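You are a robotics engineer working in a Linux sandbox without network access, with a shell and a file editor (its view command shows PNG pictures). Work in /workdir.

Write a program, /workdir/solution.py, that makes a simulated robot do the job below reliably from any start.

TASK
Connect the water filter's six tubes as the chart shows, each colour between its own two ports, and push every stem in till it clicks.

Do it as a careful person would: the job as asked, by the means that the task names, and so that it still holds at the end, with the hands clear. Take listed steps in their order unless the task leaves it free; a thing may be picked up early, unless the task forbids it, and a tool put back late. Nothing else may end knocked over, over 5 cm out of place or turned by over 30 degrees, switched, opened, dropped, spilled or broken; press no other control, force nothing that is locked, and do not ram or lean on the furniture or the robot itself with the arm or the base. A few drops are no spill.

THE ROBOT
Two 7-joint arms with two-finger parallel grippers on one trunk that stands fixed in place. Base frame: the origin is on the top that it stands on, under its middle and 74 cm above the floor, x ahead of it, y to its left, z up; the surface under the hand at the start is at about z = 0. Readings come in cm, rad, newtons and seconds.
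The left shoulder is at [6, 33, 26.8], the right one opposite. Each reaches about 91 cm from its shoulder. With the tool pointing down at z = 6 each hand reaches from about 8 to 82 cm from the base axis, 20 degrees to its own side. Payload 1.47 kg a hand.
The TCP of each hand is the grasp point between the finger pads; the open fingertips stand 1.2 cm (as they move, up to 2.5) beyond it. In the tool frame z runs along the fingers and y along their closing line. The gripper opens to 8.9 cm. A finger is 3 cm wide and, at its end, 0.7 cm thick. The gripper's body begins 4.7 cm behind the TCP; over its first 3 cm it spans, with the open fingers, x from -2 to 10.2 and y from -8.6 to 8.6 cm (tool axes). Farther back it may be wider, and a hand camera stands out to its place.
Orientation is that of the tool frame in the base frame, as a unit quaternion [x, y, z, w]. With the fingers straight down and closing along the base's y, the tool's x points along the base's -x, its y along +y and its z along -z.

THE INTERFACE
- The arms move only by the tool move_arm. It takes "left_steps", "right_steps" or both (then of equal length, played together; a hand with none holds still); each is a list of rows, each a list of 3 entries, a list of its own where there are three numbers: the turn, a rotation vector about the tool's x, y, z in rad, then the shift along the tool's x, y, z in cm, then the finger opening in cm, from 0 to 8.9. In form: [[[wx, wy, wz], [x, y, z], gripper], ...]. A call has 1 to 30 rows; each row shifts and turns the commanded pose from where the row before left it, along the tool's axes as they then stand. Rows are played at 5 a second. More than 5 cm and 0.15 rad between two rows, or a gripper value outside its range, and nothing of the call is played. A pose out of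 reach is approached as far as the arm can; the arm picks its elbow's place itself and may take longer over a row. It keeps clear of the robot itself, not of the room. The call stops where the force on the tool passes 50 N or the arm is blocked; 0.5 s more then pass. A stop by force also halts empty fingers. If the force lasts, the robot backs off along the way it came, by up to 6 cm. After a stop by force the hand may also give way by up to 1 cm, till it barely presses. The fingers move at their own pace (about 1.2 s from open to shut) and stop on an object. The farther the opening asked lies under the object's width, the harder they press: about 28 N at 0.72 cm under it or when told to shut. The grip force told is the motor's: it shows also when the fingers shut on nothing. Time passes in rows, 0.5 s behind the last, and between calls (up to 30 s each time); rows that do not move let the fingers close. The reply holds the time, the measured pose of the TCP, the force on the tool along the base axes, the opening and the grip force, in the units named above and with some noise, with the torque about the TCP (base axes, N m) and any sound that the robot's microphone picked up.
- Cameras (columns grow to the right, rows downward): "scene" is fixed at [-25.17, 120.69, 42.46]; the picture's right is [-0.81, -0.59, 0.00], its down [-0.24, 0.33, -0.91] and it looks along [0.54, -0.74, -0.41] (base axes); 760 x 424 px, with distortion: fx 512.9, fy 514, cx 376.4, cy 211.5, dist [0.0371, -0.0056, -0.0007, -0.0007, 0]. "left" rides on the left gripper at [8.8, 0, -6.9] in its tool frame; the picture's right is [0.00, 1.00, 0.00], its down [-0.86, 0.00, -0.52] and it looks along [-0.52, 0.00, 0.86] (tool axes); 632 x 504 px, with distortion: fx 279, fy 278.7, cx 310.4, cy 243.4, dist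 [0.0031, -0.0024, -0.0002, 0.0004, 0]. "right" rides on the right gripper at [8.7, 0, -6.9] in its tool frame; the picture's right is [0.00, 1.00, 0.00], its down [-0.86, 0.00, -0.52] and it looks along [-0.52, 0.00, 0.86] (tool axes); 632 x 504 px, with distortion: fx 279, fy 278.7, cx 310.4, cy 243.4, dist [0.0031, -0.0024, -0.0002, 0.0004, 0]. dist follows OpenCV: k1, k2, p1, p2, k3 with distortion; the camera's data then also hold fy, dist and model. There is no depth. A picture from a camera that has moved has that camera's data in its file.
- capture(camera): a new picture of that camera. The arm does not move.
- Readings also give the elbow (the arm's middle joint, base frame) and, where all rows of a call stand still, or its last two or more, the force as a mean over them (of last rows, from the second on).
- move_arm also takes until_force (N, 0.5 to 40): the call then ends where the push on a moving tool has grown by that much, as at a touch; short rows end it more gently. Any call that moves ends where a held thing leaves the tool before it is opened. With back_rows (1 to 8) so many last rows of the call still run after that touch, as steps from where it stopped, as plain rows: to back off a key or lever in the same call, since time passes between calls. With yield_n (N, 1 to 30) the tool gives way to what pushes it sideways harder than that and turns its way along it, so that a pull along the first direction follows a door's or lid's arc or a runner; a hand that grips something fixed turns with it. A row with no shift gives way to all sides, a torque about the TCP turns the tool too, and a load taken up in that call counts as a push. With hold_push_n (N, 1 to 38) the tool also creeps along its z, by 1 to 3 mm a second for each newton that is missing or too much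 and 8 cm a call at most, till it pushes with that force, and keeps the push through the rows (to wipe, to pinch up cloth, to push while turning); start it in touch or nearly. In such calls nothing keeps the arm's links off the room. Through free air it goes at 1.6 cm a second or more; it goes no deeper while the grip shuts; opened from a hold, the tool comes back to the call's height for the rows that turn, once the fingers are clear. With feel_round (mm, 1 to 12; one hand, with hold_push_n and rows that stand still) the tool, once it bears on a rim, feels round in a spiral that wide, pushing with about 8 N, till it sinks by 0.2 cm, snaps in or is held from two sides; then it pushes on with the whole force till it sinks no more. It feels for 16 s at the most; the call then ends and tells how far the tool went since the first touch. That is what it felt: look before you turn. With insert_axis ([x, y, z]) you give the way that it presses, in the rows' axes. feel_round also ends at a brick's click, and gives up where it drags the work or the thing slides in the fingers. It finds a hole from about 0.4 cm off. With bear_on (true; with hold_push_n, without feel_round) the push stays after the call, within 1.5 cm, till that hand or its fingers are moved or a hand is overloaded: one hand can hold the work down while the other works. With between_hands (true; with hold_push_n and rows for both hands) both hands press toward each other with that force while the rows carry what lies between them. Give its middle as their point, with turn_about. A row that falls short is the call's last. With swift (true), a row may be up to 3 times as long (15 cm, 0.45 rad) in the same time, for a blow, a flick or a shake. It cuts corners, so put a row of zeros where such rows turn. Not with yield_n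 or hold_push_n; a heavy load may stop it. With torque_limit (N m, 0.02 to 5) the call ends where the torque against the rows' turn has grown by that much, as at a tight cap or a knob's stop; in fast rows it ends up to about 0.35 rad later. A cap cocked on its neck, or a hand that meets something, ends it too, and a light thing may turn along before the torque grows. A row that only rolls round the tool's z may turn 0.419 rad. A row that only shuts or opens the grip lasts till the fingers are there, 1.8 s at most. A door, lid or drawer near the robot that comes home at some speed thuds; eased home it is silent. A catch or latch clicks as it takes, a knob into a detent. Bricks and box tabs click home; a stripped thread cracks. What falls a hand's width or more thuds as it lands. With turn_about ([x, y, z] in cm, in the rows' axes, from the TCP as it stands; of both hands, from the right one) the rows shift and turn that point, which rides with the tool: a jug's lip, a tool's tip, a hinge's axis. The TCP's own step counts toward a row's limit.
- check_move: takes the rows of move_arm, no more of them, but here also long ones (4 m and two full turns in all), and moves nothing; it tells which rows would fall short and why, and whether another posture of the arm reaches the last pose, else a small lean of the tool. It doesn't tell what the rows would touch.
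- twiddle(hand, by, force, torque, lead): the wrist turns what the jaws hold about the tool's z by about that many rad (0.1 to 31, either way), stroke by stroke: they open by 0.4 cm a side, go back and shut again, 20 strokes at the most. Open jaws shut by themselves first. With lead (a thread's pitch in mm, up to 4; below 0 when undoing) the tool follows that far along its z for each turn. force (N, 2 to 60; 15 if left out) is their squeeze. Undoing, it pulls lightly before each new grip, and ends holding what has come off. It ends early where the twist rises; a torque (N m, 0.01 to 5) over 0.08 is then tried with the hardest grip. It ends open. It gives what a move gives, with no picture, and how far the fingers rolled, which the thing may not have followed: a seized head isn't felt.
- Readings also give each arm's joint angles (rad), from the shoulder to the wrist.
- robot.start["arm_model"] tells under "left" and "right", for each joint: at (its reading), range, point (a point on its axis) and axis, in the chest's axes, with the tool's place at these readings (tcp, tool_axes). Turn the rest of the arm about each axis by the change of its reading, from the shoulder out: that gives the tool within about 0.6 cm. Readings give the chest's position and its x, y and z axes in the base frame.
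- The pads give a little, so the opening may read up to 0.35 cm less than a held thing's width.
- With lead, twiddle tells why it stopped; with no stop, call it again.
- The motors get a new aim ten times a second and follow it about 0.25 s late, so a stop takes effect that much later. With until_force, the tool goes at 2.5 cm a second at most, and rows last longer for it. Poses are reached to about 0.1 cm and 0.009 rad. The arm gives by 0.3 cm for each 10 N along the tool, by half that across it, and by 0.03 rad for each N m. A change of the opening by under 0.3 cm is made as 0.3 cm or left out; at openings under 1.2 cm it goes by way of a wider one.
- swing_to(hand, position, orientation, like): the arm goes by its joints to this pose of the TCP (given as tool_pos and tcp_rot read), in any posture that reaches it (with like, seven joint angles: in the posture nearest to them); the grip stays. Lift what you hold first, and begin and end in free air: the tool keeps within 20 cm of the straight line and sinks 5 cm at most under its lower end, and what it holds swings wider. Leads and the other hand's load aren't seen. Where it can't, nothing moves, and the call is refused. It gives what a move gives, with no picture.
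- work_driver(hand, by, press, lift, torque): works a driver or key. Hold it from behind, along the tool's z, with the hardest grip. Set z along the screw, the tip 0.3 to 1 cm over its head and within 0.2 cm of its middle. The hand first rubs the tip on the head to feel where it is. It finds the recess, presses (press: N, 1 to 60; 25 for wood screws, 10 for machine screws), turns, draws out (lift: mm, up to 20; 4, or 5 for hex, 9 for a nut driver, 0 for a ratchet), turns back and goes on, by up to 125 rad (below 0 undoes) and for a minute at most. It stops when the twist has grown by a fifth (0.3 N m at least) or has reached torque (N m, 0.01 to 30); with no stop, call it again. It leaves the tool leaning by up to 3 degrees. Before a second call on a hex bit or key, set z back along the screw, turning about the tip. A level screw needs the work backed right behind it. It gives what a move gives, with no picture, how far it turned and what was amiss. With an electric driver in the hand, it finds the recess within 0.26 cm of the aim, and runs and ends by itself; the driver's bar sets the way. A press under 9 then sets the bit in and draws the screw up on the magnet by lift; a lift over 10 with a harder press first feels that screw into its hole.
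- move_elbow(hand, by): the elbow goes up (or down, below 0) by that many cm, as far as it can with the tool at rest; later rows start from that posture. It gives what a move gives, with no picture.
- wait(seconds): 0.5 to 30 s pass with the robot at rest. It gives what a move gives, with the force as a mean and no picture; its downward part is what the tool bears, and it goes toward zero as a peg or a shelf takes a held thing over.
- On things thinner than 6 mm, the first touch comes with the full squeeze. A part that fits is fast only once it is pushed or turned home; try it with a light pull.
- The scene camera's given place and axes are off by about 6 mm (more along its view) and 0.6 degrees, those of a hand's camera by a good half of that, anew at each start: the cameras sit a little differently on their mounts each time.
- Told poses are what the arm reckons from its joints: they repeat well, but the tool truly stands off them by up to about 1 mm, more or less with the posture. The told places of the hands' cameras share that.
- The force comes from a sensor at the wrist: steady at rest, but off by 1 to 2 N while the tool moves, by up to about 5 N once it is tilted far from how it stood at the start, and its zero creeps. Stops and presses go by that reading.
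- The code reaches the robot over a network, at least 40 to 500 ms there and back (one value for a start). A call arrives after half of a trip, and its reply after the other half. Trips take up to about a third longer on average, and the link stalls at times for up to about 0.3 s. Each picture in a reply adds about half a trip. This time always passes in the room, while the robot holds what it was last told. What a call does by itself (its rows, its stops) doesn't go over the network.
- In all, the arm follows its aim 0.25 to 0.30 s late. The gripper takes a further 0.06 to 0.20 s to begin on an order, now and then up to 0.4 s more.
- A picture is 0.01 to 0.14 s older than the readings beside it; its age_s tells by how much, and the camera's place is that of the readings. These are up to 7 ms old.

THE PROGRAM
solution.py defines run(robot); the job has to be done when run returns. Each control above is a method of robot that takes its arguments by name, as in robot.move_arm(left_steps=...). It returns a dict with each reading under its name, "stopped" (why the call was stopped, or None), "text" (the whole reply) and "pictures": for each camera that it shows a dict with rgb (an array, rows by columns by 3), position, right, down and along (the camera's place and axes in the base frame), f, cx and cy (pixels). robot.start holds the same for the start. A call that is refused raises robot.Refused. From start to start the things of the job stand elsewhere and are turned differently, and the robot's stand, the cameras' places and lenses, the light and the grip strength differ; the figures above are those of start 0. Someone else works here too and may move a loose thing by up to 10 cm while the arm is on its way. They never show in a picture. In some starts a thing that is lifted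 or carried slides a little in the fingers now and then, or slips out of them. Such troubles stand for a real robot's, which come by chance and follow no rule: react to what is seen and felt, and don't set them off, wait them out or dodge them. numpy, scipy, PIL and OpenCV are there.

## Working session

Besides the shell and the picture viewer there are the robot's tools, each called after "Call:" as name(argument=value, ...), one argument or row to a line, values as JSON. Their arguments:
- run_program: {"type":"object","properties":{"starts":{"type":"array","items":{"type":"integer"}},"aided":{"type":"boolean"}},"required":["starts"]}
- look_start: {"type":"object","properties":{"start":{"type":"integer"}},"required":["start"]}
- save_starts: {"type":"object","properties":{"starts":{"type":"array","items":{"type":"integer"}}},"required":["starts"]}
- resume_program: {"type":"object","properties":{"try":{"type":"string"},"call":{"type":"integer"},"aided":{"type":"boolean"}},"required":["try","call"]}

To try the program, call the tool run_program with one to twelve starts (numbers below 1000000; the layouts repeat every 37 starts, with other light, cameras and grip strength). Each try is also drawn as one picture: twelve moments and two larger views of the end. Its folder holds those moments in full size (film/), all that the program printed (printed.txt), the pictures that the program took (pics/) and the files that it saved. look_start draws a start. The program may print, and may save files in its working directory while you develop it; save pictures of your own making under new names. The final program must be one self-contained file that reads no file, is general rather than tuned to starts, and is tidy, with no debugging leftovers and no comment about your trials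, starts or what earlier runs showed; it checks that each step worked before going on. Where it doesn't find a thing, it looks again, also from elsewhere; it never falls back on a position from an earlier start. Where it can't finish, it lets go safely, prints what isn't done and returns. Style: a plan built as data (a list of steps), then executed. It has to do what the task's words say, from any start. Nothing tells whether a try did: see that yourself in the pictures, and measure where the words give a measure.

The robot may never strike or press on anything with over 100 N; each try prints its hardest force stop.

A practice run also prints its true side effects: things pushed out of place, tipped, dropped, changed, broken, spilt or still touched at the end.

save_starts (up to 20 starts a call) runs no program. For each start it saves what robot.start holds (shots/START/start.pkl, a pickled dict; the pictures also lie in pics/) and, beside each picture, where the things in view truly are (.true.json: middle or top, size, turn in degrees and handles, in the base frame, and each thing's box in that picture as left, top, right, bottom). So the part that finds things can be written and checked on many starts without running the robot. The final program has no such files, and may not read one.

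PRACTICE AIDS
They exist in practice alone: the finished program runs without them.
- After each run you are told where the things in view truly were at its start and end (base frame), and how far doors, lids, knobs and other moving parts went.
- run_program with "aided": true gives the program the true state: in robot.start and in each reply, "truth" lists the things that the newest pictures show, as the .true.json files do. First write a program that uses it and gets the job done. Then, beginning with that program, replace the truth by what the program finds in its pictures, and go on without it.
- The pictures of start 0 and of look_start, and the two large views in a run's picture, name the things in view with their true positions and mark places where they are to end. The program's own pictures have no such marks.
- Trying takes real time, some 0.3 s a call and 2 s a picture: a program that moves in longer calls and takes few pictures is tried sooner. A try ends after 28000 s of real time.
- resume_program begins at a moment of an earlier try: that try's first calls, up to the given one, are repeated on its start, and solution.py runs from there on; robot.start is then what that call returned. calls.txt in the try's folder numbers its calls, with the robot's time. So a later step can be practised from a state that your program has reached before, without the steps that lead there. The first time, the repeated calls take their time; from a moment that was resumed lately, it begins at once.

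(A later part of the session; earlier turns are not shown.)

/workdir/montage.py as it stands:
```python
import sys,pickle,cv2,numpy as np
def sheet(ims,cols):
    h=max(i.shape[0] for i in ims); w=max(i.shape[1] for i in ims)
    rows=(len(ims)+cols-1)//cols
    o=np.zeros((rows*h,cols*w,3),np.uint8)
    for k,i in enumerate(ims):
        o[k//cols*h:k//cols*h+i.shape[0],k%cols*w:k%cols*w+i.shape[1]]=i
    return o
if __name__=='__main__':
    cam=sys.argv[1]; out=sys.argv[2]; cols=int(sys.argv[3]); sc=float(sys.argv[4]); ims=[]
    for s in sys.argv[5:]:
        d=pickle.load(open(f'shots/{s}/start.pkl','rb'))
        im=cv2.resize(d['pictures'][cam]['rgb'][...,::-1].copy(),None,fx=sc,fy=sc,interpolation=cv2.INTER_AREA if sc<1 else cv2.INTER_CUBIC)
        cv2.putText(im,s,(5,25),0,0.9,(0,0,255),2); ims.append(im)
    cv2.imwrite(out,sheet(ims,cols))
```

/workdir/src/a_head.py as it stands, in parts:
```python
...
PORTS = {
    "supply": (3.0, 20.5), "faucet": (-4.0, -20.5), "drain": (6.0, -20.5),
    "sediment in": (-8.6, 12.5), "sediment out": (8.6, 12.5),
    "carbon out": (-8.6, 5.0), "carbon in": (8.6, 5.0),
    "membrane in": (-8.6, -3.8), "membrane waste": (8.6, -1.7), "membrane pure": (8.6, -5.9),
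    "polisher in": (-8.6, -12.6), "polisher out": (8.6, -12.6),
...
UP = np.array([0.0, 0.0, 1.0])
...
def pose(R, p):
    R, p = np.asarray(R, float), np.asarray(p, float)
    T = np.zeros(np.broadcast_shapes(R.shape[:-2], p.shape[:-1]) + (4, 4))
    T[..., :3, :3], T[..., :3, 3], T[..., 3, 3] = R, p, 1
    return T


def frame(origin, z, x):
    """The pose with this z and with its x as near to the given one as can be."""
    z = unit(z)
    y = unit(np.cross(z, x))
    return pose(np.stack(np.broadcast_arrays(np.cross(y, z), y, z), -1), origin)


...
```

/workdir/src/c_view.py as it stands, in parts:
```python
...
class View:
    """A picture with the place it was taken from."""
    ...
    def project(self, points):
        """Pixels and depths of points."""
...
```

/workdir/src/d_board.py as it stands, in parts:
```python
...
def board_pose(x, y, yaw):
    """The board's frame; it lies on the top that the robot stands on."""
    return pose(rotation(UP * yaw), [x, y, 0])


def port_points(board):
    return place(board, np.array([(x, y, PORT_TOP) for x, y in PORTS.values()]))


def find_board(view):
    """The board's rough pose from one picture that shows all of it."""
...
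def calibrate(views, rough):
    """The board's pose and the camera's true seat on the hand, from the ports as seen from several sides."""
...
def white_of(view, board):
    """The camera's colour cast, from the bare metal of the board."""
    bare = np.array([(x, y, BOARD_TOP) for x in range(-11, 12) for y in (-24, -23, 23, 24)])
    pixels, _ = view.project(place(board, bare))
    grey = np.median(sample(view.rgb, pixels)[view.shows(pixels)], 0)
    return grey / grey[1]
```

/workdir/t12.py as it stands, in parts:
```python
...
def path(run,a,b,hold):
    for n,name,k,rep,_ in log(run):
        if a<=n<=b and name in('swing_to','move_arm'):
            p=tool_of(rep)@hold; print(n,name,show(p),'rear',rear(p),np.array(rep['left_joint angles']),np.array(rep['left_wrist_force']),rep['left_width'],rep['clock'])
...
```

Call:
run_program(
  starts=[348,349,350,351,352,353,354,355,356,357,358,359],
  aided=false,
)

```text
start 348: the program ran to its end; ended at 1391 s after 687 calls; force stops 0; side effects: none; picture: runs/040_start348/film.png
truly, at the start (base frame, cm): red tube middle [20.4, 73.8, 0.4]; red stem plug middle [7.7, 73.0, 0.7], turned 96.0 degrees; red stem plug middle [33.1, 74.0, 0.7], turned 89.0 degrees; yellow tube middle [40.4, 9.1, 0.5]; yellow stem plug middle [29.8, 10.9, 0.7], turned 80.0 degrees; yellow stem plug middle [50.9, 7.2, 0.7], turned 80.0 degrees; green tube middle [38.1, 86.2, 0.5]; green stem plug middle [27.5, 87.8, 0.7], turned 82.0 degrees; green stem plug middle [48.7, 84.7, 0.7], turned 82.0 degrees; blue tube middle [25.4, 19.5, 0.4]; blue stem plug middle [40.0, 19.8, 0.7], turned 91.0 degrees; black tube middle [32.1, 81.7, 0.4]; black stem plug middle [17.4, 82.7, 0.7], turned 86.0 degrees; black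 stem plug middle [46.7, 80.6, 0.7], turned 85.0 degrees; white tube middle [31.7, 13.4, 0.4]; white stem plug middle [44.1, 10.4, 0.7], turned 77.0 degrees
truly, at the end (base frame, cm): red tube middle [28.4, 64.2, 12.9]; red stem plug middle [22.6, 60.5, 6.8], turned 60.0 degrees; red stem plug middle [34.2, 68.5, 6.8], turned 155.0 degrees; yellow tube middle [39.7, 56.7, 12.7]; yellow stem plug middle [39.8, 60.5, 6.8], turned -19.0 degrees; yellow stem plug middle [39.8, 53.0, 6.8], turned 0.0 degrees; green tube middle [22.7, 48.5, 12.5]; green stem plug middle [22.6, 53.0, 6.8], turned 165.0 degrees; green stem plug middle [22.6, 44.2, 6.8], turned -152.0 degrees; blue tube middle [31.1, 38.7, 13.2]; blue stem plug middle [39.8, 42.1, 6.8], turned -44.0 degrees; blue stem plug middle [22.6, 35.4, 6.8], turned -52.0 degrees; black tube middle [38.5, 36.9, 13.1]; black stem plug middle [39.8, 46.3, 6.8], turned -18.0 degrees; black stem plug middle [37.2, 27.5, 6.8], turned 0.0 degrees; white tube middle [33.4, 31.4, 12.4]
All twelve stems have clicked home.

start 349: the program ran to its end; ended at 1178 s after 706 calls; force stops 0; side effects: none; picture: runs/040_start349/film.png
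truly, at the start (base frame, cm): red tube middle [24.1, 82.9, 0.4]; red stem plug middle [11.4, 84.2, 0.7], turned 84.0 degrees; red stem plug middle [36.7, 81.6, 0.7], turned 84.0 degrees; yellow tube middle [23.6, 7.7, 0.5]; yellow stem plug middle [34.2, 9.1, 0.7], turned 97.0 degrees; green tube middle [38.5, 86.1, 0.5]; green stem plug middle [28.0, 88.2, 0.7], turned 79.0 degrees; green stem plug middle [49.0, 84.0, 0.7], turned 79.0 degrees; blue tube middle [41.1, 18.0, 1.0]; blue stem plug middle [28.4, 10.7, 0.7], turned 118.0 degrees; blue stem plug middle [53.8, 25.4, 0.7], turned 121.0 degrees; black tube middle [29.4, 76.9, 0.4]; black stem plug middle [14.7, 77.8, 0.7], turned 87.0 degrees; black stem plug middle [44.1, 76.0, 0.7], turned 87.0 degrees; white tube middle [25.1, 17.3, 0.5]; white stem plug middle [12.4, 17.3, 0.7], turned 91.0 degrees
truly, at the end (base frame, cm): red tube middle [28.4, 64.2, 12.9]; red stem plug middle [34.2, 68.5, 6.8], turned -29.0 degrees; red stem plug middle [22.6, 60.5, 6.8], turned -123.0 degrees; yellow tube middle [39.7, 56.6, 12.7]; yellow stem plug middle [39.8, 60.5, 6.8], turned -8.0 degrees; yellow stem plug middle [39.8, 53.0, 6.8], turned -9.0 degrees; green tube middle [22.6, 48.6, 12.5]; green stem plug middle [22.6, 53.0, 6.8], turned 177.0 degrees; green stem plug middle [22.6, 44.2, 6.8], turned -156.0 degrees; blue tube middle [31.1, 38.8, 13.2]; blue stem plug middle [22.6, 35.4, 6.8], turned 165.0 degrees; blue stem plug middle [39.8, 42.1, 6.8], turned 148.0 degrees; black tube middle [38.5, 36.9, 13.1]; black stem plug middle [37.2, 27.5, 6.8], turned 170.0 degrees; black stem plug middle [39.8, 46.3, 6.8], turned 164.0 degrees; white tube middle [33.4, 31.2, 12.7]
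plug_in white faucet polisher out - the plug is not where it was
All twelve stems have clicked home.

start 350: the program ran to its end; ended at 1267 s after 691 calls; force stops 0; side effects: none; picture: runs/040_start350/film.png
truly, at the start (base frame, cm): red tube middle [23.9, 84.5, 0.6]; red stem plug middle [11.5, 81.8, 0.7], turned 102.0 degrees; red stem plug middle [36.3, 87.2, 1.4], turned 101.0 degrees; yellow tube middle [35.8, 8.0, 0.5]; yellow stem plug middle [25.3, 9.7, 0.7], turned 81.0 degrees; yellow stem plug middle [46.4, 6.3, 0.7], turned 81.0 degrees; green tube middle [32.9, 87.4, 0.5]; green stem plug middle [22.5, 89.7, 0.7], turned 78.0 degrees; green stem plug middle [43.4, 85.3, 0.7], turned 78.0 degrees; blue tube middle [28.1, 17.7, 0.8]; blue stem plug middle [42.4, 14.1, 0.7], turned 73.0 degrees; black tube middle [31.4, 79.0, 0.4]; black stem plug middle [16.8, 77.6, 0.7], turned 96.0 degrees; black stem plug middle [46.1, 80.3, 0.7], turned 95.0 degrees; white tube middle [38.9, 18.2, 0.4]; white stem plug middle [26.3, 16.5, 0.7], turned 98.0 degrees
truly, at the end (base frame, cm): red tube middle [28.4, 64.2, 12.9]; red stem plug middle [34.2, 68.5, 6.8], turned -13.0 degrees; red stem plug middle [22.6, 60.5, 6.8], turned -120.0 degrees; yellow tube middle [39.7, 56.7, 12.7]; yellow stem plug middle [39.8, 60.5, 6.8], turned -16.0 degrees; yellow stem plug middle [39.8, 53.0, 6.8], turned 2.0 degrees; green tube middle [22.6, 48.5, 12.5]; green stem plug middle [22.6, 53.0, 6.8], turned 155.0 degrees; green stem plug middle [22.6, 44.2, 6.8], turned -141.0 degrees; blue tube middle [31.1, 38.8, 13.2]; blue stem plug middle [39.8, 42.1, 6.8], turned -33.0 degrees; blue stem plug middle [22.6, 35.4, 6.8], turned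 1.0 degrees; black tube middle [38.5, 36.9, 13.1]; black stem plug middle [37.2, 27.5, 6.8], turned 173.0 degrees; black stem plug middle [39.8, 46.3, 6.8], turned 165.0 degrees; white tube middle [33.5, 31.5, 12.7]
truly, parts that move: light switch rocker turns from -7 (shut) to 7 (open) degrees: 7 at the start, 7 to 7 on the way, 7 at the end
All twelve stems have clicked home.

start 351: the program ran to its end; ended at 1197 s after 701 calls; force stops 0; side effects: none; picture: runs/040_start351/film.png
truly, at the start (base frame, cm): red tube middle [21.8, 78.6, 0.4]; red stem plug middle [9.5, 75.5, 0.7], turned 104.0 degrees; red stem plug middle [34.1, 81.7, 0.7], turned 104.0 degrees; yellow tube middle [25.9, 9.2, 0.5]; yellow stem plug middle [36.6, 8.8, 0.7], turned 88.0 degrees; green tube middle [25.3, 84.9, 0.5]; green stem plug middle [15.2, 81.2, 0.7], turned 110.0 degrees; green stem plug middle [35.3, 88.6, 0.7], turned 110.0 degrees; blue tube middle [29.1, 20.7, 0.4]; blue stem plug middle [14.4, 21.8, 0.7], turned 86.0 degrees; blue stem plug middle [43.7, 19.6, 0.7], turned 86.0 degrees; black tube middle [37.8, 77.6, 0.4]; black stem plug middle [23.2, 76.0, 0.7], turned 96.0 degrees; black stem plug middle [52.4, 79.2, 0.7], turned 96.0 degrees; white tube middle [41.0, 12.7, 0.4]; white stem plug middle [28.5, 14.7, 0.7], turned 81.0 degrees
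truly, at the end (base frame, cm): red tube middle [28.4, 64.2, 12.9]; red stem plug middle [22.6, 60.5, 6.8], turned 61.0 degrees; red stem plug middle [34.2, 68.5, 6.8], turned 162.0 degrees; yellow tube middle [39.8, 56.6, 12.7]; yellow stem plug middle [39.8, 60.5, 6.8], turned -14.0 degrees; yellow stem plug middle [39.8, 53.0, 6.8], turned -9.0 degrees; green tube middle [22.7, 48.6, 12.5]; green stem plug middle [22.6, 53.0, 6.8], turned 168.0 degrees; green stem plug middle [22.6, 44.2, 6.8], turned -156.0 degrees; blue tube middle [31.1, 38.7, 13.3]; blue stem plug middle [39.8, 42.1, 6.8], turned -29.0 degrees; blue stem plug middle [22.6, 35.4, 6.8], turned -29.0 degrees; black tube middle [38.4, 36.9, 13.1]; black stem plug middle [39.8, 46.3, 6.8], turned -15.0 degrees; black stem plug middle [37.2, 27.5, 6.8], turned 8.0 degrees; white tube middle [33.5, 31.4, 12.7]
plug_in red sediment in supply - the tube is not in the fingers as it should be
All twelve stems have clicked home.

start 352: the program ran to its end; ended at 1131 s after 647 calls; force stops 0; side effects: none; picture: runs/040_start352/film.png
truly, at the start (base frame, cm): red tube middle [23.5, 79.2, 0.8]; red stem plug middle [11.4, 82.9, 0.7], turned 75.0 degrees; red stem plug middle [35.3, 74.4, 0.7], turned 62.0 degrees; yellow tube middle [28.3, 8.5, 0.5]; yellow stem plug middle [17.7, 7.3, 0.7], turned 96.0 degrees; yellow stem plug middle [38.9, 9.6, 0.7], turned 96.0 degrees; green tube middle [29.9, 86.0, 0.5]; green stem plug middle [19.2, 85.5, 0.7], turned 93.0 degrees; green stem plug middle [40.6, 86.5, 0.7], turned 93.0 degrees; blue tube middle [29.7, 19.8, 0.4]; blue stem plug middle [15.0, 20.2, 0.7], turned 89.0 degrees; blue stem plug middle [44.4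, 19.4, 0.7], turned 88.0 degrees; black tube middle [36.0, 79.5, 0.4]; black stem plug middle [21.4, 78.2, 0.7], turned 96.0 degrees; black stem plug middle [50.7, 80.5, 0.7], turned 93.0 degrees; white tube middle [27.8, 13.0, 0.4]
truly, at the end (base frame, cm): red tube middle [28.3, 64.3, 12.9]; red stem plug middle [34.1, 68.5, 6.8], turned 73.0 degrees; red stem plug middle [22.6, 60.5, 6.8], turned 145.0 degrees; yellow tube middle [39.8, 56.6, 12.7]; yellow stem plug middle [39.8, 60.5, 6.8], turned -15.0 degrees; yellow stem plug middle [39.8, 53.0, 6.8], turned -5.0 degrees; green tube middle [22.7, 48.6, 12.5]; green stem plug middle [22.6, 53.0, 6.8], turned 163.0 degrees; green stem plug middle [22.6, 44.2, 6.8], turned -151.0 degrees; blue tube middle [31.2, 38.7, 13.3]; blue stem plug middle [39.8, 42.1, 6.8], turned -30.0 degrees; blue stem plug middle [22.6, 35.4, 6.8], turned -41.0 degrees; black tube middle [38.5, 36.9, 13.1]; black stem plug middle [37.2, 27.5, 6.8], turned 158.0 degrees; black stem plug middle [39.8, 46.3, 6.8], turned 179.0 degrees; white tube middle [33.5, 31.4, 12.7]
All twelve stems have clicked home.

start 353: the program ran to its end; ended at 1064 s after 650 calls; force stops 0; side effects: none; picture: runs/040_start353/film.png
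truly, at the start (base frame, cm): red tube middle [37.0, 83.1, 0.4]; red stem plug middle [24.5, 80.9, 0.7], turned 99.0 degrees; red stem plug middle [49.5, 85.4, 0.7], turned 100.0 degrees; yellow tube middle [23.4, 8.3, 0.5]; yellow stem plug middle [33.9, 6.2, 0.7], turned 79.0 degrees; green tube middle [24.7, 85.8, 0.5]; green stem plug middle [14.2, 83.7, 0.7], turned 101.0 degrees; green stem plug middle [35.1, 88.0, 0.7], turned 102.0 degrees; blue tube middle [29.0, 20.2, 0.4]; blue stem plug middle [43.7, 20.2, 0.7], turned 90.0 degrees; black tube middle [27.3, 77.9, 0.4]; black stem plug middle [12.7, 79.0, 0.7], turned 86.0 degrees; black stem plug middle [42.0, 76.8, 0.7], turned 86.0 degrees; white tube middle [24.8, 15.8, 0.4]; white stem plug middle [37.5, 15.0, 0.7], turned 87.0 degrees; grey riser middle [41.2, 0.5, 3.8], turned -90.0 degrees
truly, at the end (base frame, cm): red tube middle [28.4, 64.2, 12.9]; red stem plug middle [34.2, 68.5, 6.8], turned -15.0 degrees; red stem plug middle [22.6, 60.5, 6.8], turned -118.0 degrees; yellow tube middle [39.8, 56.6, 12.7]; yellow stem plug middle [39.8, 60.5, 6.8], turned -20.0 degrees; yellow stem plug middle [39.8, 53.0, 6.8], turned -2.0 degrees; green tube middle [22.7, 48.6, 12.5]; green stem plug middle [22.6, 53.0, 6.8], turned 165.0 degrees; green stem plug middle [22.6, 44.2, 6.8], turned -149.0 degrees; blue tube middle [31.2, 38.7, 13.2]; blue stem plug middle [39.8, 42.1, 6.8], turned -32.0 degrees; blue stem plug middle [22.6, 35.4, 6.8], turned -39.0 degrees; black tube middle [38.4, 36.9, 13.1]; black stem plug middle [37.2, 27.5, 6.8], turned -177.0 degrees; black stem plug middle [39.8, 46.3, 6.8], turned 167.0 degrees; white tube middle [33.5, 31.4, 12.7]
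truly, parts that move: light switch rocker turns from -7 (shut) to 7 (open) degrees: 7 at the start, 7 to 7 on the way, 7 at the end
All twelve stems have clicked home.

start 354: the program ran to its end; ended at 1281 s after 731 calls; force stops 0; side effects: none; picture: runs/040_start354/film.png
truly, at the start (base frame, cm): red tube middle [43.0, 86.1, 0.9]; red stem plug middle [30.4, 87.5, 1.3], turned 80.0 degrees; red stem plug middle [55.7, 85.9, 0.7], turned 91.0 degrees; yellow tube middle [35.2, 7.9, 0.5]; yellow stem plug middle [24.6, 6.4, 0.7], turned 98.0 degrees; yellow stem plug middle [45.8, 9.4, 0.7], turned 98.0 degrees; green tube middle [34.1, 87.9, 0.5]; green stem plug middle [23.6, 85.9, 0.7], turned 100.0 degrees; green stem plug middle [44.7, 89.8, 0.7], turned 100.0 degrees; blue tube middle [39.2, 20.0, 0.4]; blue stem plug middle [24.5, 20.2, 0.7], turned 89.0 degrees; blue stem plug middle [53.9, 19.8, 0.7], turned 89.0 degrees; black tube middle [28.0, 81.0, 0.5]; black stem plug middle [14.9, 74.4, 0.7], turned 115.0 degrees; black stem plug middle [40.8, 88.2, 1.3], turned 120.0 degrees; white tube middle [21.8, 17.0, 0.4]
truly, at the end (base frame, cm): red tube middle [28.4, 64.3, 12.9]; red stem plug middle [34.2, 68.5, 6.8], turned -31.0 degrees; red stem plug middle [22.6, 60.5, 6.8], turned -119.0 degrees; yellow tube middle [39.7, 56.6, 12.7]; yellow stem plug middle [39.8, 60.5, 6.8], turned -14.0 degrees; yellow stem plug middle [39.7, 53.0, 6.8], turned -5.0 degrees; green tube middle [22.7, 48.5, 12.5]; green stem plug middle [22.6, 53.0, 6.8], turned 157.0 degrees; green stem plug middle [22.6, 44.2, 6.8], turned -148.0 degrees; blue tube middle [31.1, 38.8, 13.2]; blue stem plug middle [39.8, 42.1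, 6.8], turned -30.0 degrees; blue stem plug middle [22.6, 35.4, 6.8], turned -11.0 degrees; black tube middle [38.4, 36.9, 13.1]; black stem plug middle [37.2, 27.5, 6.8], turned 177.0 degrees; black stem plug middle [39.8, 46.3, 6.8], turned 166.0 degrees; white tube middle [33.5, 31.3, 12.7]
All twelve stems have clicked home.

start 355: the program ran to its end; ended at 1236 s after 745 calls; force stops 0; side effects: none; picture: runs/040_start355/film.png
truly, at the start (base frame, cm): red tube middle [22.9, 79.0, 0.4]; red stem plug middle [10.2, 79.2, 0.7], turned 89.0 degrees; red stem plug middle [35.6, 78.9, 0.7], turned 90.0 degrees; yellow tube middle [25.9, 8.8, 0.5]; yellow stem plug middle [36.6, 9.7, 0.7], turned 94.0 degrees; green tube middle [33.3, 84.4, 0.5]; green stem plug middle [22.6, 83.4, 0.7], turned 95.0 degrees; green stem plug middle [43.9, 85.3, 0.7], turned 95.0 degrees; blue tube middle [34.2, 21.2, 0.4]; blue stem plug middle [19.5, 19.9, 0.7], turned 95.0 degrees; blue stem plug middle [48.8, 22.5, 0.7], turned 95.0 degrees; black tube middle [27.9, 76.6, 0.4]; black stem plug middle [13.3, 74.8, 0.7], turned 97.0 degrees; black stem plug middle [42.5, 78.5, 0.7], turned 98.0 degrees; white tube middle [43.5, 14.9, 0.4]; white stem plug middle [30.9, 13.2, 0.7], turned 98.0 degrees
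truly, at the end (base frame, cm): red tube middle [28.4, 64.3, 12.9]; red stem plug middle [34.2, 68.5, 6.8], turned -23.0 degrees; red stem plug middle [22.6, 60.5, 6.8], turned -120.0 degrees; yellow tube middle [39.7, 56.6, 12.7]; yellow stem plug middle [39.8, 60.5, 6.8], turned -20.0 degrees; yellow stem plug middle [39.8, 53.0, 6.8], turned 3.0 degrees; green tube middle [22.7, 48.6, 12.5]; green stem plug middle [22.6, 53.0, 6.8], turned 172.0 degrees; green stem plug middle [22.6, 44.2, 6.8], turned -155.0 degrees; blue tube middle [31.1, 38.8, 13.2]; blue stem plug middle [39.8, 42.1, 6.8], turned -32.0 degrees; blue stem plug middle [22.6, 35.4, 6.8], turned -23.0 degrees; black tube middle [38.4, 36.9, 13.1]; black stem plug middle [37.2, 27.5, 6.8], turned 177.0 degrees; black stem plug middle [39.8, 46.3, 6.8], turned 166.0 degrees; white tube middle [33.5, 31.5, 12.7]
plug_in blue membrane pure polisher in - the tube is not in the fingers as it should be
plug_in yellow sediment out carbon in - the tube is not in the fingers as it should be
All twelve stems have clicked home.

start 356: the program ran to its end; ended at 1082 s after 659 calls; force stops 0; side effects: none; picture: runs/040_start356/film.png
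truly, at the start (base frame, cm): red tube middle [40.2, 80.3, 0.4]; red stem plug middle [27.6, 78.8, 0.7], turned 96.0 degrees; red stem plug middle [52.8, 81.7, 0.7], turned 96.0 degrees; yellow tube middle [37.8, 7.3, 0.5]; yellow stem plug middle [27.9, 11.3, 0.7], turned 68.0 degrees; yellow stem plug middle [47.7, 3.2, 0.7], turned 68.0 degrees; green tube middle [19.6, 82.5, 0.5]; green stem plug middle [9.5, 78.8, 0.7], turned 110.0 degrees; green stem plug middle [29.6, 86.2, 0.7], turned 110.0 degrees; blue tube middle [36.6, 19.8, 0.4]; blue stem plug middle [22.0, 18.2, 0.7], turned 96.0 degrees; blue stem plug middle [51.2, 21.4, 0.7], turned 96.0 degrees; black tube middle [38.0, 76.0, 0.4]; black stem plug middle [23.3, 75.4, 0.7], turned 92.0 degrees; black stem plug middle [52.7, 76.6, 0.7], turned 92.0 degrees; white tube middle [23.0, 15.9, 0.4]
truly, at the end (base frame, cm): red tube middle [28.4, 64.2, 12.9]; red stem plug middle [34.2, 68.5, 6.8], turned -24.0 degrees; red stem plug middle [22.6, 60.5, 6.8], turned -118.0 degrees; yellow tube middle [39.8, 56.6, 12.7]; yellow stem plug middle [39.8, 60.5, 6.8], turned -17.0 degrees; yellow stem plug middle [39.8, 53.0, 6.8], turned 0.0 degrees; green tube middle [22.7, 48.6, 12.5]; green stem plug middle [22.6, 44.2, 6.8], turned 29.0 degrees; green stem plug middle [22.6, 53.0, 6.8], turned -14.0 degrees; blue tube middle [31.2, 38.8, 13.2]; blue stem plug middle [22.6, 35.4, 6.8], turned 164.0 degrees; blue stem plug middle [39.8, 42.1, 6.8], turned 151.0 degrees; black tube middle [38.4, 36.9, 13.1]; black stem plug middle [39.8, 46.3, 6.8], turned -16.0 degrees; black stem plug middle [37.2, 27.5, 6.8], turned 4.0 degrees; white tube middle [33.5, 31.4, 12.8]
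All twelve stems have clicked home.

start 357: the program ran to its end; ended at 1215 s after 665 calls; force stops 0; side effects: none; picture: runs/040_start357/film.png
truly, at the start (base frame, cm): red tube middle [37.2, 78.3, 0.9]; red stem plug middle [27.4, 86.3, 0.7], turned -129.0 degrees; red stem plug middle [47.8, 71.2, 0.7], turned -124.0 degrees; yellow tube middle [25.2, 10.1, 0.5]; yellow stem plug middle [35.9, 9.4, 0.7], turned 86.0 degrees; green tube middle [40.1, 86.8, 0.5]; green stem plug middle [29.6, 88.7, 0.7], turned 78.0 degrees; green stem plug middle [50.7, 85.4, 0.7], turned 84.0 degrees; blue tube middle [45.9, 19.5, 0.4]; blue stem plug middle [31.2, 20.0, 0.7], turned 88.0 degrees; blue stem plug middle [60.5, 19.0, 0.7], turned 88.0 degrees; black tube middle [30.5, 77.5, 0.4]; black stem plug middle [15.8, 77.0, 0.7], turned 94.0 degrees; black stem plug middle [45.2, 77.3, 0.7], turned 87.0 degrees; white tube middle [19.3, 18.4, 0.4]; white stem plug middle [31.3, 14.5, 0.7], turned 72.0 degrees
truly, at the end (base frame, cm): red tube middle [28.4, 64.3, 12.8]; red stem plug middle [22.6, 60.5, 6.8], turned -27.0 degrees; red stem plug middle [34.2, 68.5, 6.8], turned -109.0 degrees; yellow tube middle [39.8, 56.7, 12.7]; yellow stem plug middle [39.8, 60.5, 6.8], turned -14.0 degrees; yellow stem plug middle [39.8, 53.0, 6.8], turned 1.0 degrees; green tube middle [22.7, 48.6, 12.5]; green stem plug middle [22.6, 53.0, 6.8], turned 167.0 degrees; green stem plug middle [22.6, 44.2, 6.8], turned -155.0 degrees; blue tube middle [31.1, 38.8, 13.2]; blue stem plug middle [39.8, 42.1, 6.8], turned -30.0 degrees; blue stem plug middle [22.6, 35.4, 6.8], turned -24.0 degrees; black tube middle [38.4, 36.9, 13.1]; black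 stem plug middle [39.8, 46.3, 6.8], turned -18.0 degrees; black stem plug middle [37.2, 27.5, 6.8], turned 4.0 degrees; white tube middle [33.5, 31.3, 12.7]
All twelve stems have clicked home.

start 358: the program ran to its end; ended at 1210 s after 690 calls; force stops 0; side effects: none; picture: runs/040_start358/film.png
truly, at the start (base frame, cm): red tube middle [24.9, 74.4, 0.5]; red stem plug middle [12.3, 72.5, 0.7], turned 100.0 degrees; red stem plug middle [37.5, 76.1, 0.7], turned 97.0 degrees; yellow tube middle [23.0, 7.2, 0.5]; yellow stem plug middle [33.4, 9.7, 0.7], turned 103.0 degrees; green tube middle [20.1, 84.4, 0.5]; green stem plug middle [10.7, 79.2, 0.7], turned 119.0 degrees; green stem plug middle [29.5, 89.5, 0.7], turned 118.0 degrees; blue tube middle [47.1, 21.2, 0.4]; blue stem plug middle [32.4, 20.0, 0.7], turned 95.0 degrees; blue stem plug middle [61.7, 22.5, 0.7], turned 95.0 degrees; black tube middle [33.6, 79.1, 0.4]; black stem plug middle [19.3, 76.1, 0.7], turned 100.0 degrees; black stem plug middle [47.8, 83.0, 0.7], turned 108.0 degrees; white tube middle [29.1, 18.2, 0.4]; white stem plug middle [16.4, 19.6, 0.7], turned 83.0 degrees
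truly, at the end (base frame, cm): red tube middle [28.4, 64.2, 12.9]; red stem plug middle [22.6, 60.5, 6.8], turned 47.0 degrees; red stem plug middle [34.2, 68.5, 6.8], turned 163.0 degrees; yellow tube middle [39.8, 56.6, 12.7]; yellow stem plug middle [39.8, 60.5, 6.8], turned -15.0 degrees; yellow stem plug middle [39.8, 53.0, 6.8], turned -8.0 degrees; green tube middle [22.7, 48.6, 12.5]; green stem plug middle [22.6, 53.0, 6.8], turned 163.0 degrees; green stem plug middle [22.6, 44.2, 6.8], turned -153.0 degrees; blue tube middle [31.1, 38.8, 13.2]; blue stem plug middle [39.8, 42.1, 6.8], turned -51.0 degrees; blue stem plug middle [22.6, 35.4, 6.8], turned -19.0 degrees; black tube middle [38.5, 36.9, 13.2]; black stem plug middle [37.2, 27.5, 6.8], turned 167.0 degrees; black stem plug middle [39.8, 46.3, 6.8], turned 165.0 degrees; white tube middle [33.5, 31.2, 12.7]
All twelve stems have clicked home.

start 359: the program ran to its end; ended at 1127 s after 668 calls; force stops 0; side effects: none; picture: runs/040_start359/film.png
truly, at the start (base frame, cm): red tube middle [26.4, 77.6, 0.4]; red stem plug middle [15.1, 71.7, 0.7], turned 119.0 degrees; red stem plug middle [37.7, 83.3, 0.7], turned 116.0 degrees; yellow tube middle [38.5, 6.7, 0.5]; yellow stem plug middle [27.9, 8.5, 0.7], turned 81.0 degrees; yellow stem plug middle [48.9, 4.5, 0.7], turned 77.0 degrees; green tube middle [18.4, 83.9, 0.5]; green stem plug middle [8.7, 79.4, 0.7], turned 114.0 degrees; green stem plug middle [28.0, 88.7, 0.7], turned 117.0 degrees; blue tube middle [33.0, 14.5, 0.8]; blue stem plug middle [20.1, 21.6, 0.7], turned 61.0 degrees; blue stem plug middle [45.6, 7.0, 0.7], turned 57.0 degrees; black tube middle [40.6, 76.2, 0.4]; black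 stem plug middle [25.9, 75.5, 0.7], turned 95.0 degrees; black stem plug middle [55.2, 76.0, 0.7], turned 88.0 degrees; white tube middle [33.3, 15.9, 0.4]
truly, at the end (base frame, cm): red tube middle [28.4, 64.2, 12.9]; red stem plug middle [34.2, 68.5, 6.8], turned -23.0 degrees; red stem plug middle [22.6, 60.5, 6.8], turned -121.0 degrees; yellow tube middle [39.7, 56.6, 12.7]; yellow stem plug middle [39.8, 60.5, 6.8], turned -11.0 degrees; yellow stem plug middle [39.8, 53.0, 6.8], turned -6.0 degrees; green tube middle [22.7, 48.6, 12.5]; green stem plug middle [22.6, 53.0, 6.8], turned 162.0 degrees; green stem plug middle [22.6, 44.2, 6.8], turned -152.0 degrees; blue tube middle [31.2, 38.7, 13.2]; blue stem plug middle [39.8, 42.1, 6.8], turned -20.0 degrees; blue stem plug middle [22.6, 35.4, 6.8], turned -32.0 degrees; black tube middle [38.5, 36.9, 13.1]; black stem plug middle [37.2, 27.5, 6.8], turned 172.0 degrees; black stem plug middle [39.8, 46.3, 6.8], turned 166.0 degrees; white tube middle [33.5, 31.4, 12.7]
plug_in white faucet polisher out - the plug is not where it was
All twelve stems have clicked home.
```

```bash
cd /workdir && md5sum solution.py final_v3.py && ls runs | tail -20 && cat runs/040_start348/printed.txt && export OMP_NUM_THREADS=1 OPENBLAS_NUM_THREADS=1 && python3 endcheck.py v/e040a.png 040_start348 040_start349 040_start350 040_start351 040_start352 040_start353; python3 endcheck.py v/e040b.png 040_start354 040_start355 040_start356 040_start357 040_start358 040_start359
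```

```text
f2f2e54cc67e643519d9a6f4de956143  solution.py
f2f2e54cc67e643519d9a6f4de956143  final_v3.py
038_start343
038_start344
038_start345
038_start346
038_start347
039_start313
039_start342
039_start455
040_start348
040_start349
040_start350
040_start351
040_start352
040_start353
040_start354
040_start355
040_start356
040_start357
040_start358
040_start359
All twelve stems have clicked home.
board 9.44
348 polisher out: middle z 7.45 (score 0.33) faucet: middle z 6.78 (score 0.35)
board 8.67
349 polisher out: middle z 6.69 (score 0.29) faucet: middle z 7.09 (score 0.29)
board 9.40
350 polisher out: middle z 6.69 (score 0.31) faucet: middle z 7.01 (score 0.30)
board 6.16
351 polisher out: middle z 6.77 (score 0.30) faucet: middle z 6.93 (score 0.31)
board 9.76
352 polisher out: middle z 6.73 (score 0.33) faucet: middle z 6.91 (score 0.30)
board 9.71
353 polisher out: middle z 6.68 (score 0.33) faucet: middle z 7.09 (score 0.28)
board 9.68
354 polisher out: middle z 6.71 (score 0.29) faucet: middle z 6.94 (score 0.30)
board 9.16
355 polisher out: middle z 6.69 (score 0.28) faucet: middle z 6.94 (score 0.30)
board 9.33
356 polisher out: middle z 6.79 (score 0.28) faucet: middle z 6.87 (score 0.31)
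board 9.45
357 polisher out: middle z 6.97 (score 0.31) faucet: middle z 6.98 (score 0.34)
board 9.49
358 polisher out: middle z 6.73 (score 0.31) faucet: middle z 6.92 (score 0.31)
board 9.44
359 polisher out: middle z 6.77 (score 0.32) faucet: middle z 6.88 (score 0.32)
```

View /workdir/runs/040_start348/film.png

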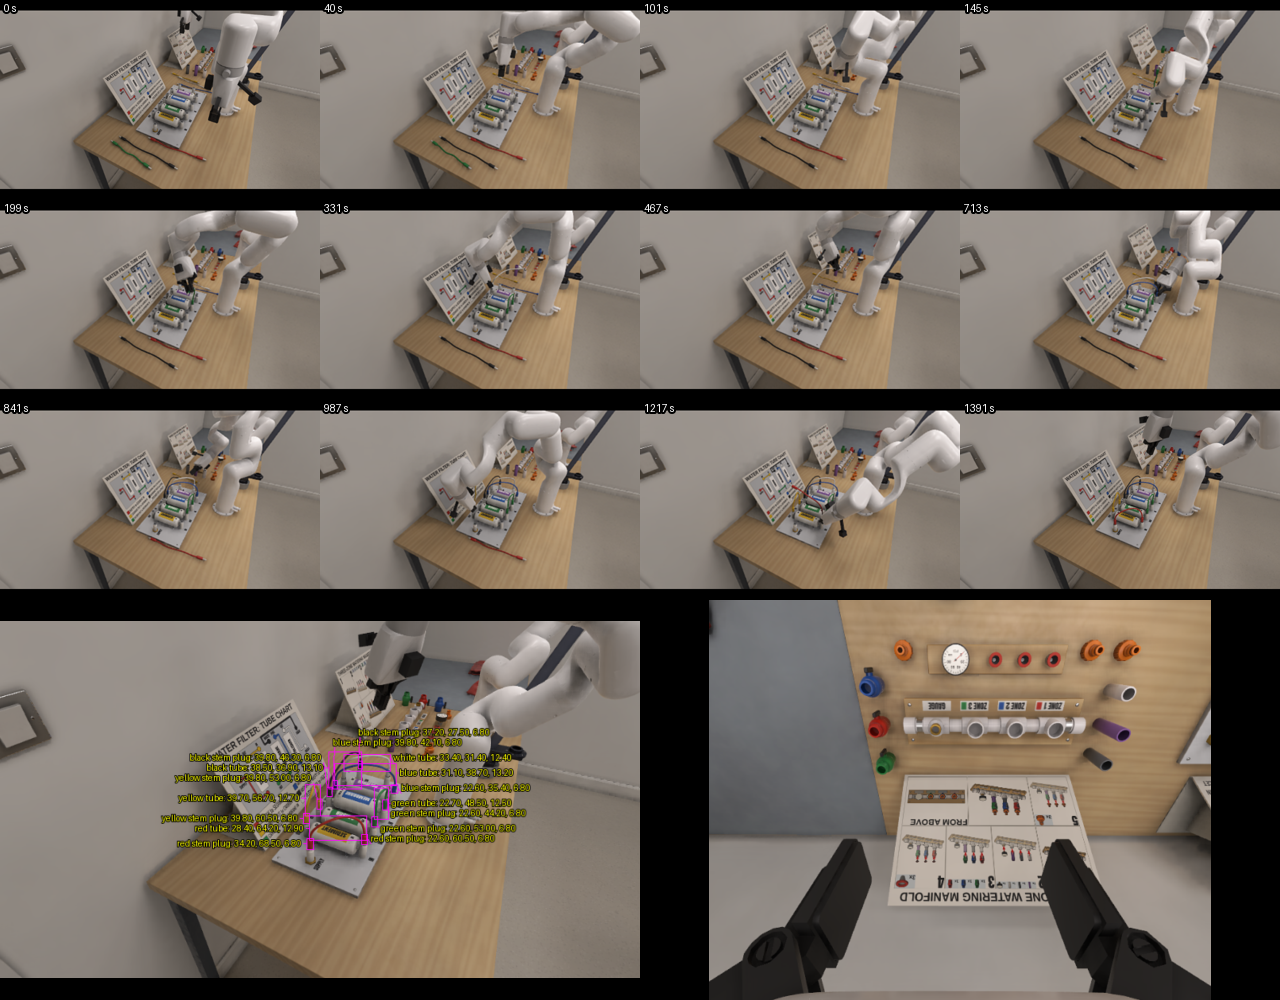

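View /workdir/v/e040a.png

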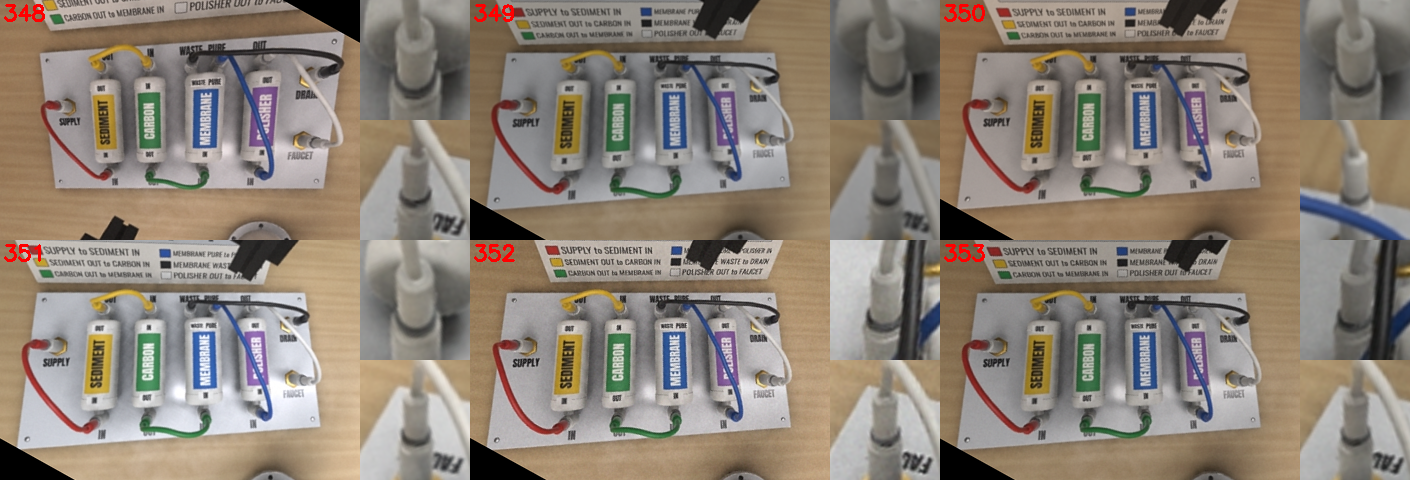

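```bash
cd /workdir && cat endcheck.py && ls runs/040_start348 runs/040_start348/pics | head -150 && wc -l runs/040_start348/calls.txt && cat bycall.py
```

```text
from lib import *
import json
def load(f):
    d=json.load(open(f[:-4]+'.json')); d=dict(d); d['rgb']=cv2.imread(f)[...,::-1].copy(); return d
ims=[]
for run in sys.argv[2:]:
    s=int(run.split('start')[1]); fs=sorted(glob.glob(f'runs/{run}/pics/*_left.png'),key=lambda f:int(os.path.basename(f).split('_')[0]))
    fs=[f for f in fs if not os.path.basename(f).startswith('000')]
    mount=pose(frame([0,0,0],[-0.52,0,0.86],[0,1,0])[:3,:3],[8.8,0,-6.9])
    V=[View(load(f),0,mount,np.eye(4),1) for f in fs[:8]]
    rough=find_board(V[0]); w=white_of(V[0],board_pose(*rough)); board,corr=calibrate(V[2:8],rough)
    last=[View(load(f),0,mount,corr,w) for f in fs[-4:]]; P=dict(zip(PORTS,port_points(board))); out=[]
    tiles=[]
    for port in ('polisher out','faucet'):
        plug,sc=fit_plug(last[:3],'white',frame(P[port]-UP*STEM,-UP,[1,0,0]),(0.2,0.2,0.6,0.04,0.04)); out.append('%s: middle z %.2f (score %.2f)'%(port,plug[2,3]+2.2,sc))
        v=max(last[:3],key=lambda v:shown_by(v,'white',plug)); c=v.project(P[port]+UP*0.8)[0]; up=v.project(P[port]+UP*2)[0]-c
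        M=cv2.getRotationMatrix2D(tuple(map(float,c)),np.degrees(np.arctan2(up[0],-up[1])),2.4); M[:,2]+=np.array([55,60])-c
        tiles.append(cv2.warpAffine(np.clip(v.rgb,0,255).astype(np.uint8)[...,::-1].copy(),M,(110,120),flags=cv2.INTER_CUBIC))
    print(s,*out)
    v=last[-1]; c=v.project(board[:3,3]+UP*8)[0]; up=v.project(board[:3,3]+UP*8+[5,0,0])[0]-c
    M=cv2.getRotationMatrix2D(tuple(map(float,c)),np.degrees(np.arctan2(up[0],-up[1])),0.95); M[:,2]+=np.array([180,120])-c
    im=cv2.warpAffine(cv2.imread(fs[-1]),M,(360,240),flags=cv2.INTER_CUBIC); im=np.concatenate([im,np.concatenate(tiles,0)],1); cv2.putText(im,str(s),(3,20),0,0.7,(0,0,255),2); ims.append(im)
cv2.imwrite(sys.argv[1],sheet(ims,3))
runs/040_start348:
calls.txt
film
film.png
pics
printed.txt
solution.py

runs/040_start348/pics:
000_left.json
000_left.png
000_right.json
000_right.png
000_scene.json
000_scene.png
007_left.json
007_left.png
010_left.json
010_left.png
014_left.json
014_left.png
018_left.json
018_left.png
022_left.json
022_left.png
026_left.json
026_left.png
029_left.json
029_left.png
033_left.json
033_left.png
037_left.json
037_left.png
041_left.json
041_left.png
046_left.json
046_left.png
061_left.json
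061_left.png
089_left.json
089_left.png
093_left.json
093_left.png
097_left.json
097_left.png
099_left.json
099_left.png
112_left.json
112_left.png
160_left.json
160_left.png
163_left.json
163_left.png
168_left.json
168_left.png
182_left.json
182_left.png
242_left.json
242_left.png
245_left.json
245_left.png
248_left.json
248_left.png
252_left.json
252_left.png
254_left.json
254_left.png
258_left.json
258_left.png
300_left.json
300_left.png
303_left.json
303_left.png
307_left.json
307_left.png
319_left.json
319_left.png
341_left.json
341_left.png
344_left.json
344_left.png
347_left.json
347_left.png
350_left.json
350_left.png
352_left.json
352_left.png
362_left.json
362_left.png
409_left.json
409_left.png
412_left.json
412_left.png
416_left.json
416_left.png
428_left.json
428_left.png
449_left.json
449_left.png
452_left.json
452_left.png
455_left.json
455_left.png
459_left.json
459_left.png
461_left.json
461_left.png
465_left.json
465_left.png
484_left.json
484_left.png
508_left.json
508_left.png
512_left.json
512_left.png
516_left.json
516_left.png
528_left.json
528_left.png
553_left.json
553_left.png
556_left.json
556_left.png
560_left.json
560_left.png
562_left.json
562_left.png
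568_left.json
568_left.png
620_left.json
620_left.png
625_left.json
625_left.png
630_left.json
630_left.png
641_left.json
641_left.png
664_left.json
664_left.png
667_left.json
667_left.png
671_left.json
671_left.png
674_left.json
674_left.png
676_left.json
676_left.png
681_left.json
681_left.png
701_left.json
682 runs/040_start348/calls.txt
import sys,cv2,glob,os,numpy as np
from montage import sheet
out,cols,sc=sys.argv[1],int(sys.argv[2]),float(sys.argv[3]); ims=[]
for a in sys.argv[4:]:
    run,n,k=a.split(':'); n,k=int(n),int(k)
    calls=[int(l.split()[0]) for l in open(f'runs/{run}/calls.txt') if l.strip().endswith('capture')]
    fs=sorted([f for f in glob.glob(f'runs/{run}/pics/*_left.png') if not os.path.basename(f).startswith('000')],key=lambda f:int(os.path.basename(f).split('_')[0]))
    calls=calls[-len(fs):]
    for c,f in [(c,f) for c,f in zip(calls,fs) if c<=n][-k:]:
        im=cv2.resize(cv2.imread(f),None,fx=sc,fy=sc,interpolation=cv2.INTER_AREA); cv2.putText(im,'%s:c%d'%(run[-3:],c),(3,18),0,0.6,(0,0,255),2); ims.append(im)
cv2.imwrite(out,sheet(ims,cols))
```

```bash
cd /workdir && export OMP_NUM_THREADS=1 OPENBLAS_NUM_THREADS=1 && cat > zoomwhite.py <<'EOF'
from lib import *
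import json
def load(f):
    d=json.load(open(f[:-4]+'.json')); d=dict(d); d['rgb']=cv2.imread(f)[...,::-1].copy(); return d
ims=[]
port=sys.argv[2].replace('_',' ')
for run in sys.argv[3:]:
    s=int(run.split('start')[1]); fs=sorted(glob.glob(f'runs/{run}/pics/*_left.png'),key=lambda f:int(os.path.basename(f).split('_')[0]))
    fs=[f for f in fs if not os.path.basename(f).startswith('000')]
    mount=pose(frame([0,0,0],[-0.52,0,0.86],[0,1,0])[:3,:3],[8.8,0,-6.9])
    V=[View(load(f),0,mount,np.eye(4),1) for f in fs[:8]]
    rough=find_board(V[0]); w=white_of(V[0],board_pose(*rough)); board,corr=calibrate(V[2:8],rough)
    P=dict(zip(PORTS,port_points(board)))
    for f in fs[-4:]:
        v=View(load(f),0,mount,corr,w)
        c=v.project(P[port]+UP*0.8)[0]; up=v.project(P[port]+UP*2)[0]-c
        M=cv2.getRotationMatrix2D(tuple(map(float,c)),np.degrees(np.arctan2(up[0],-up[1])),5); M[:,2]+=np.array([130,150])-c
        im=cv2.warpAffine(cv2.imread(f),M,(260,300),flags=cv2.INTER_CUBIC)
        for z in (0,1,2):
            q=v.project(P[port]+UP*z)[0]; q=M@np.r_[q,1]; cv2.line(im,(int(q[0])+55,int(q[1])),(int(q[0])+75,int(q[1])),(0,0,255),1)
        cv2.putText(im,'%d %s'%(s,os.path.basename(f)[:4]),(3,20),0,0.6,(0,0,255),2); ims.append(im)
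cv2.imwrite(sys.argv[1],sheet(ims,4))
EOF
python3 zoomwhite.py v/zw.png polisher_out 040_start348 040_start349 040_start350; grep -n -i "click" runs/040_start348/calls.txt | head -30; head -5 runs/040_start348/calls.txt
```

```text
board 9.44
board 8.67
board 9.40
1 1.4 s move_arm
2 2.7 s move_elbow
3 6.5 s move_arm
4 9.9 s move_arm
5 11.3 s wait
```

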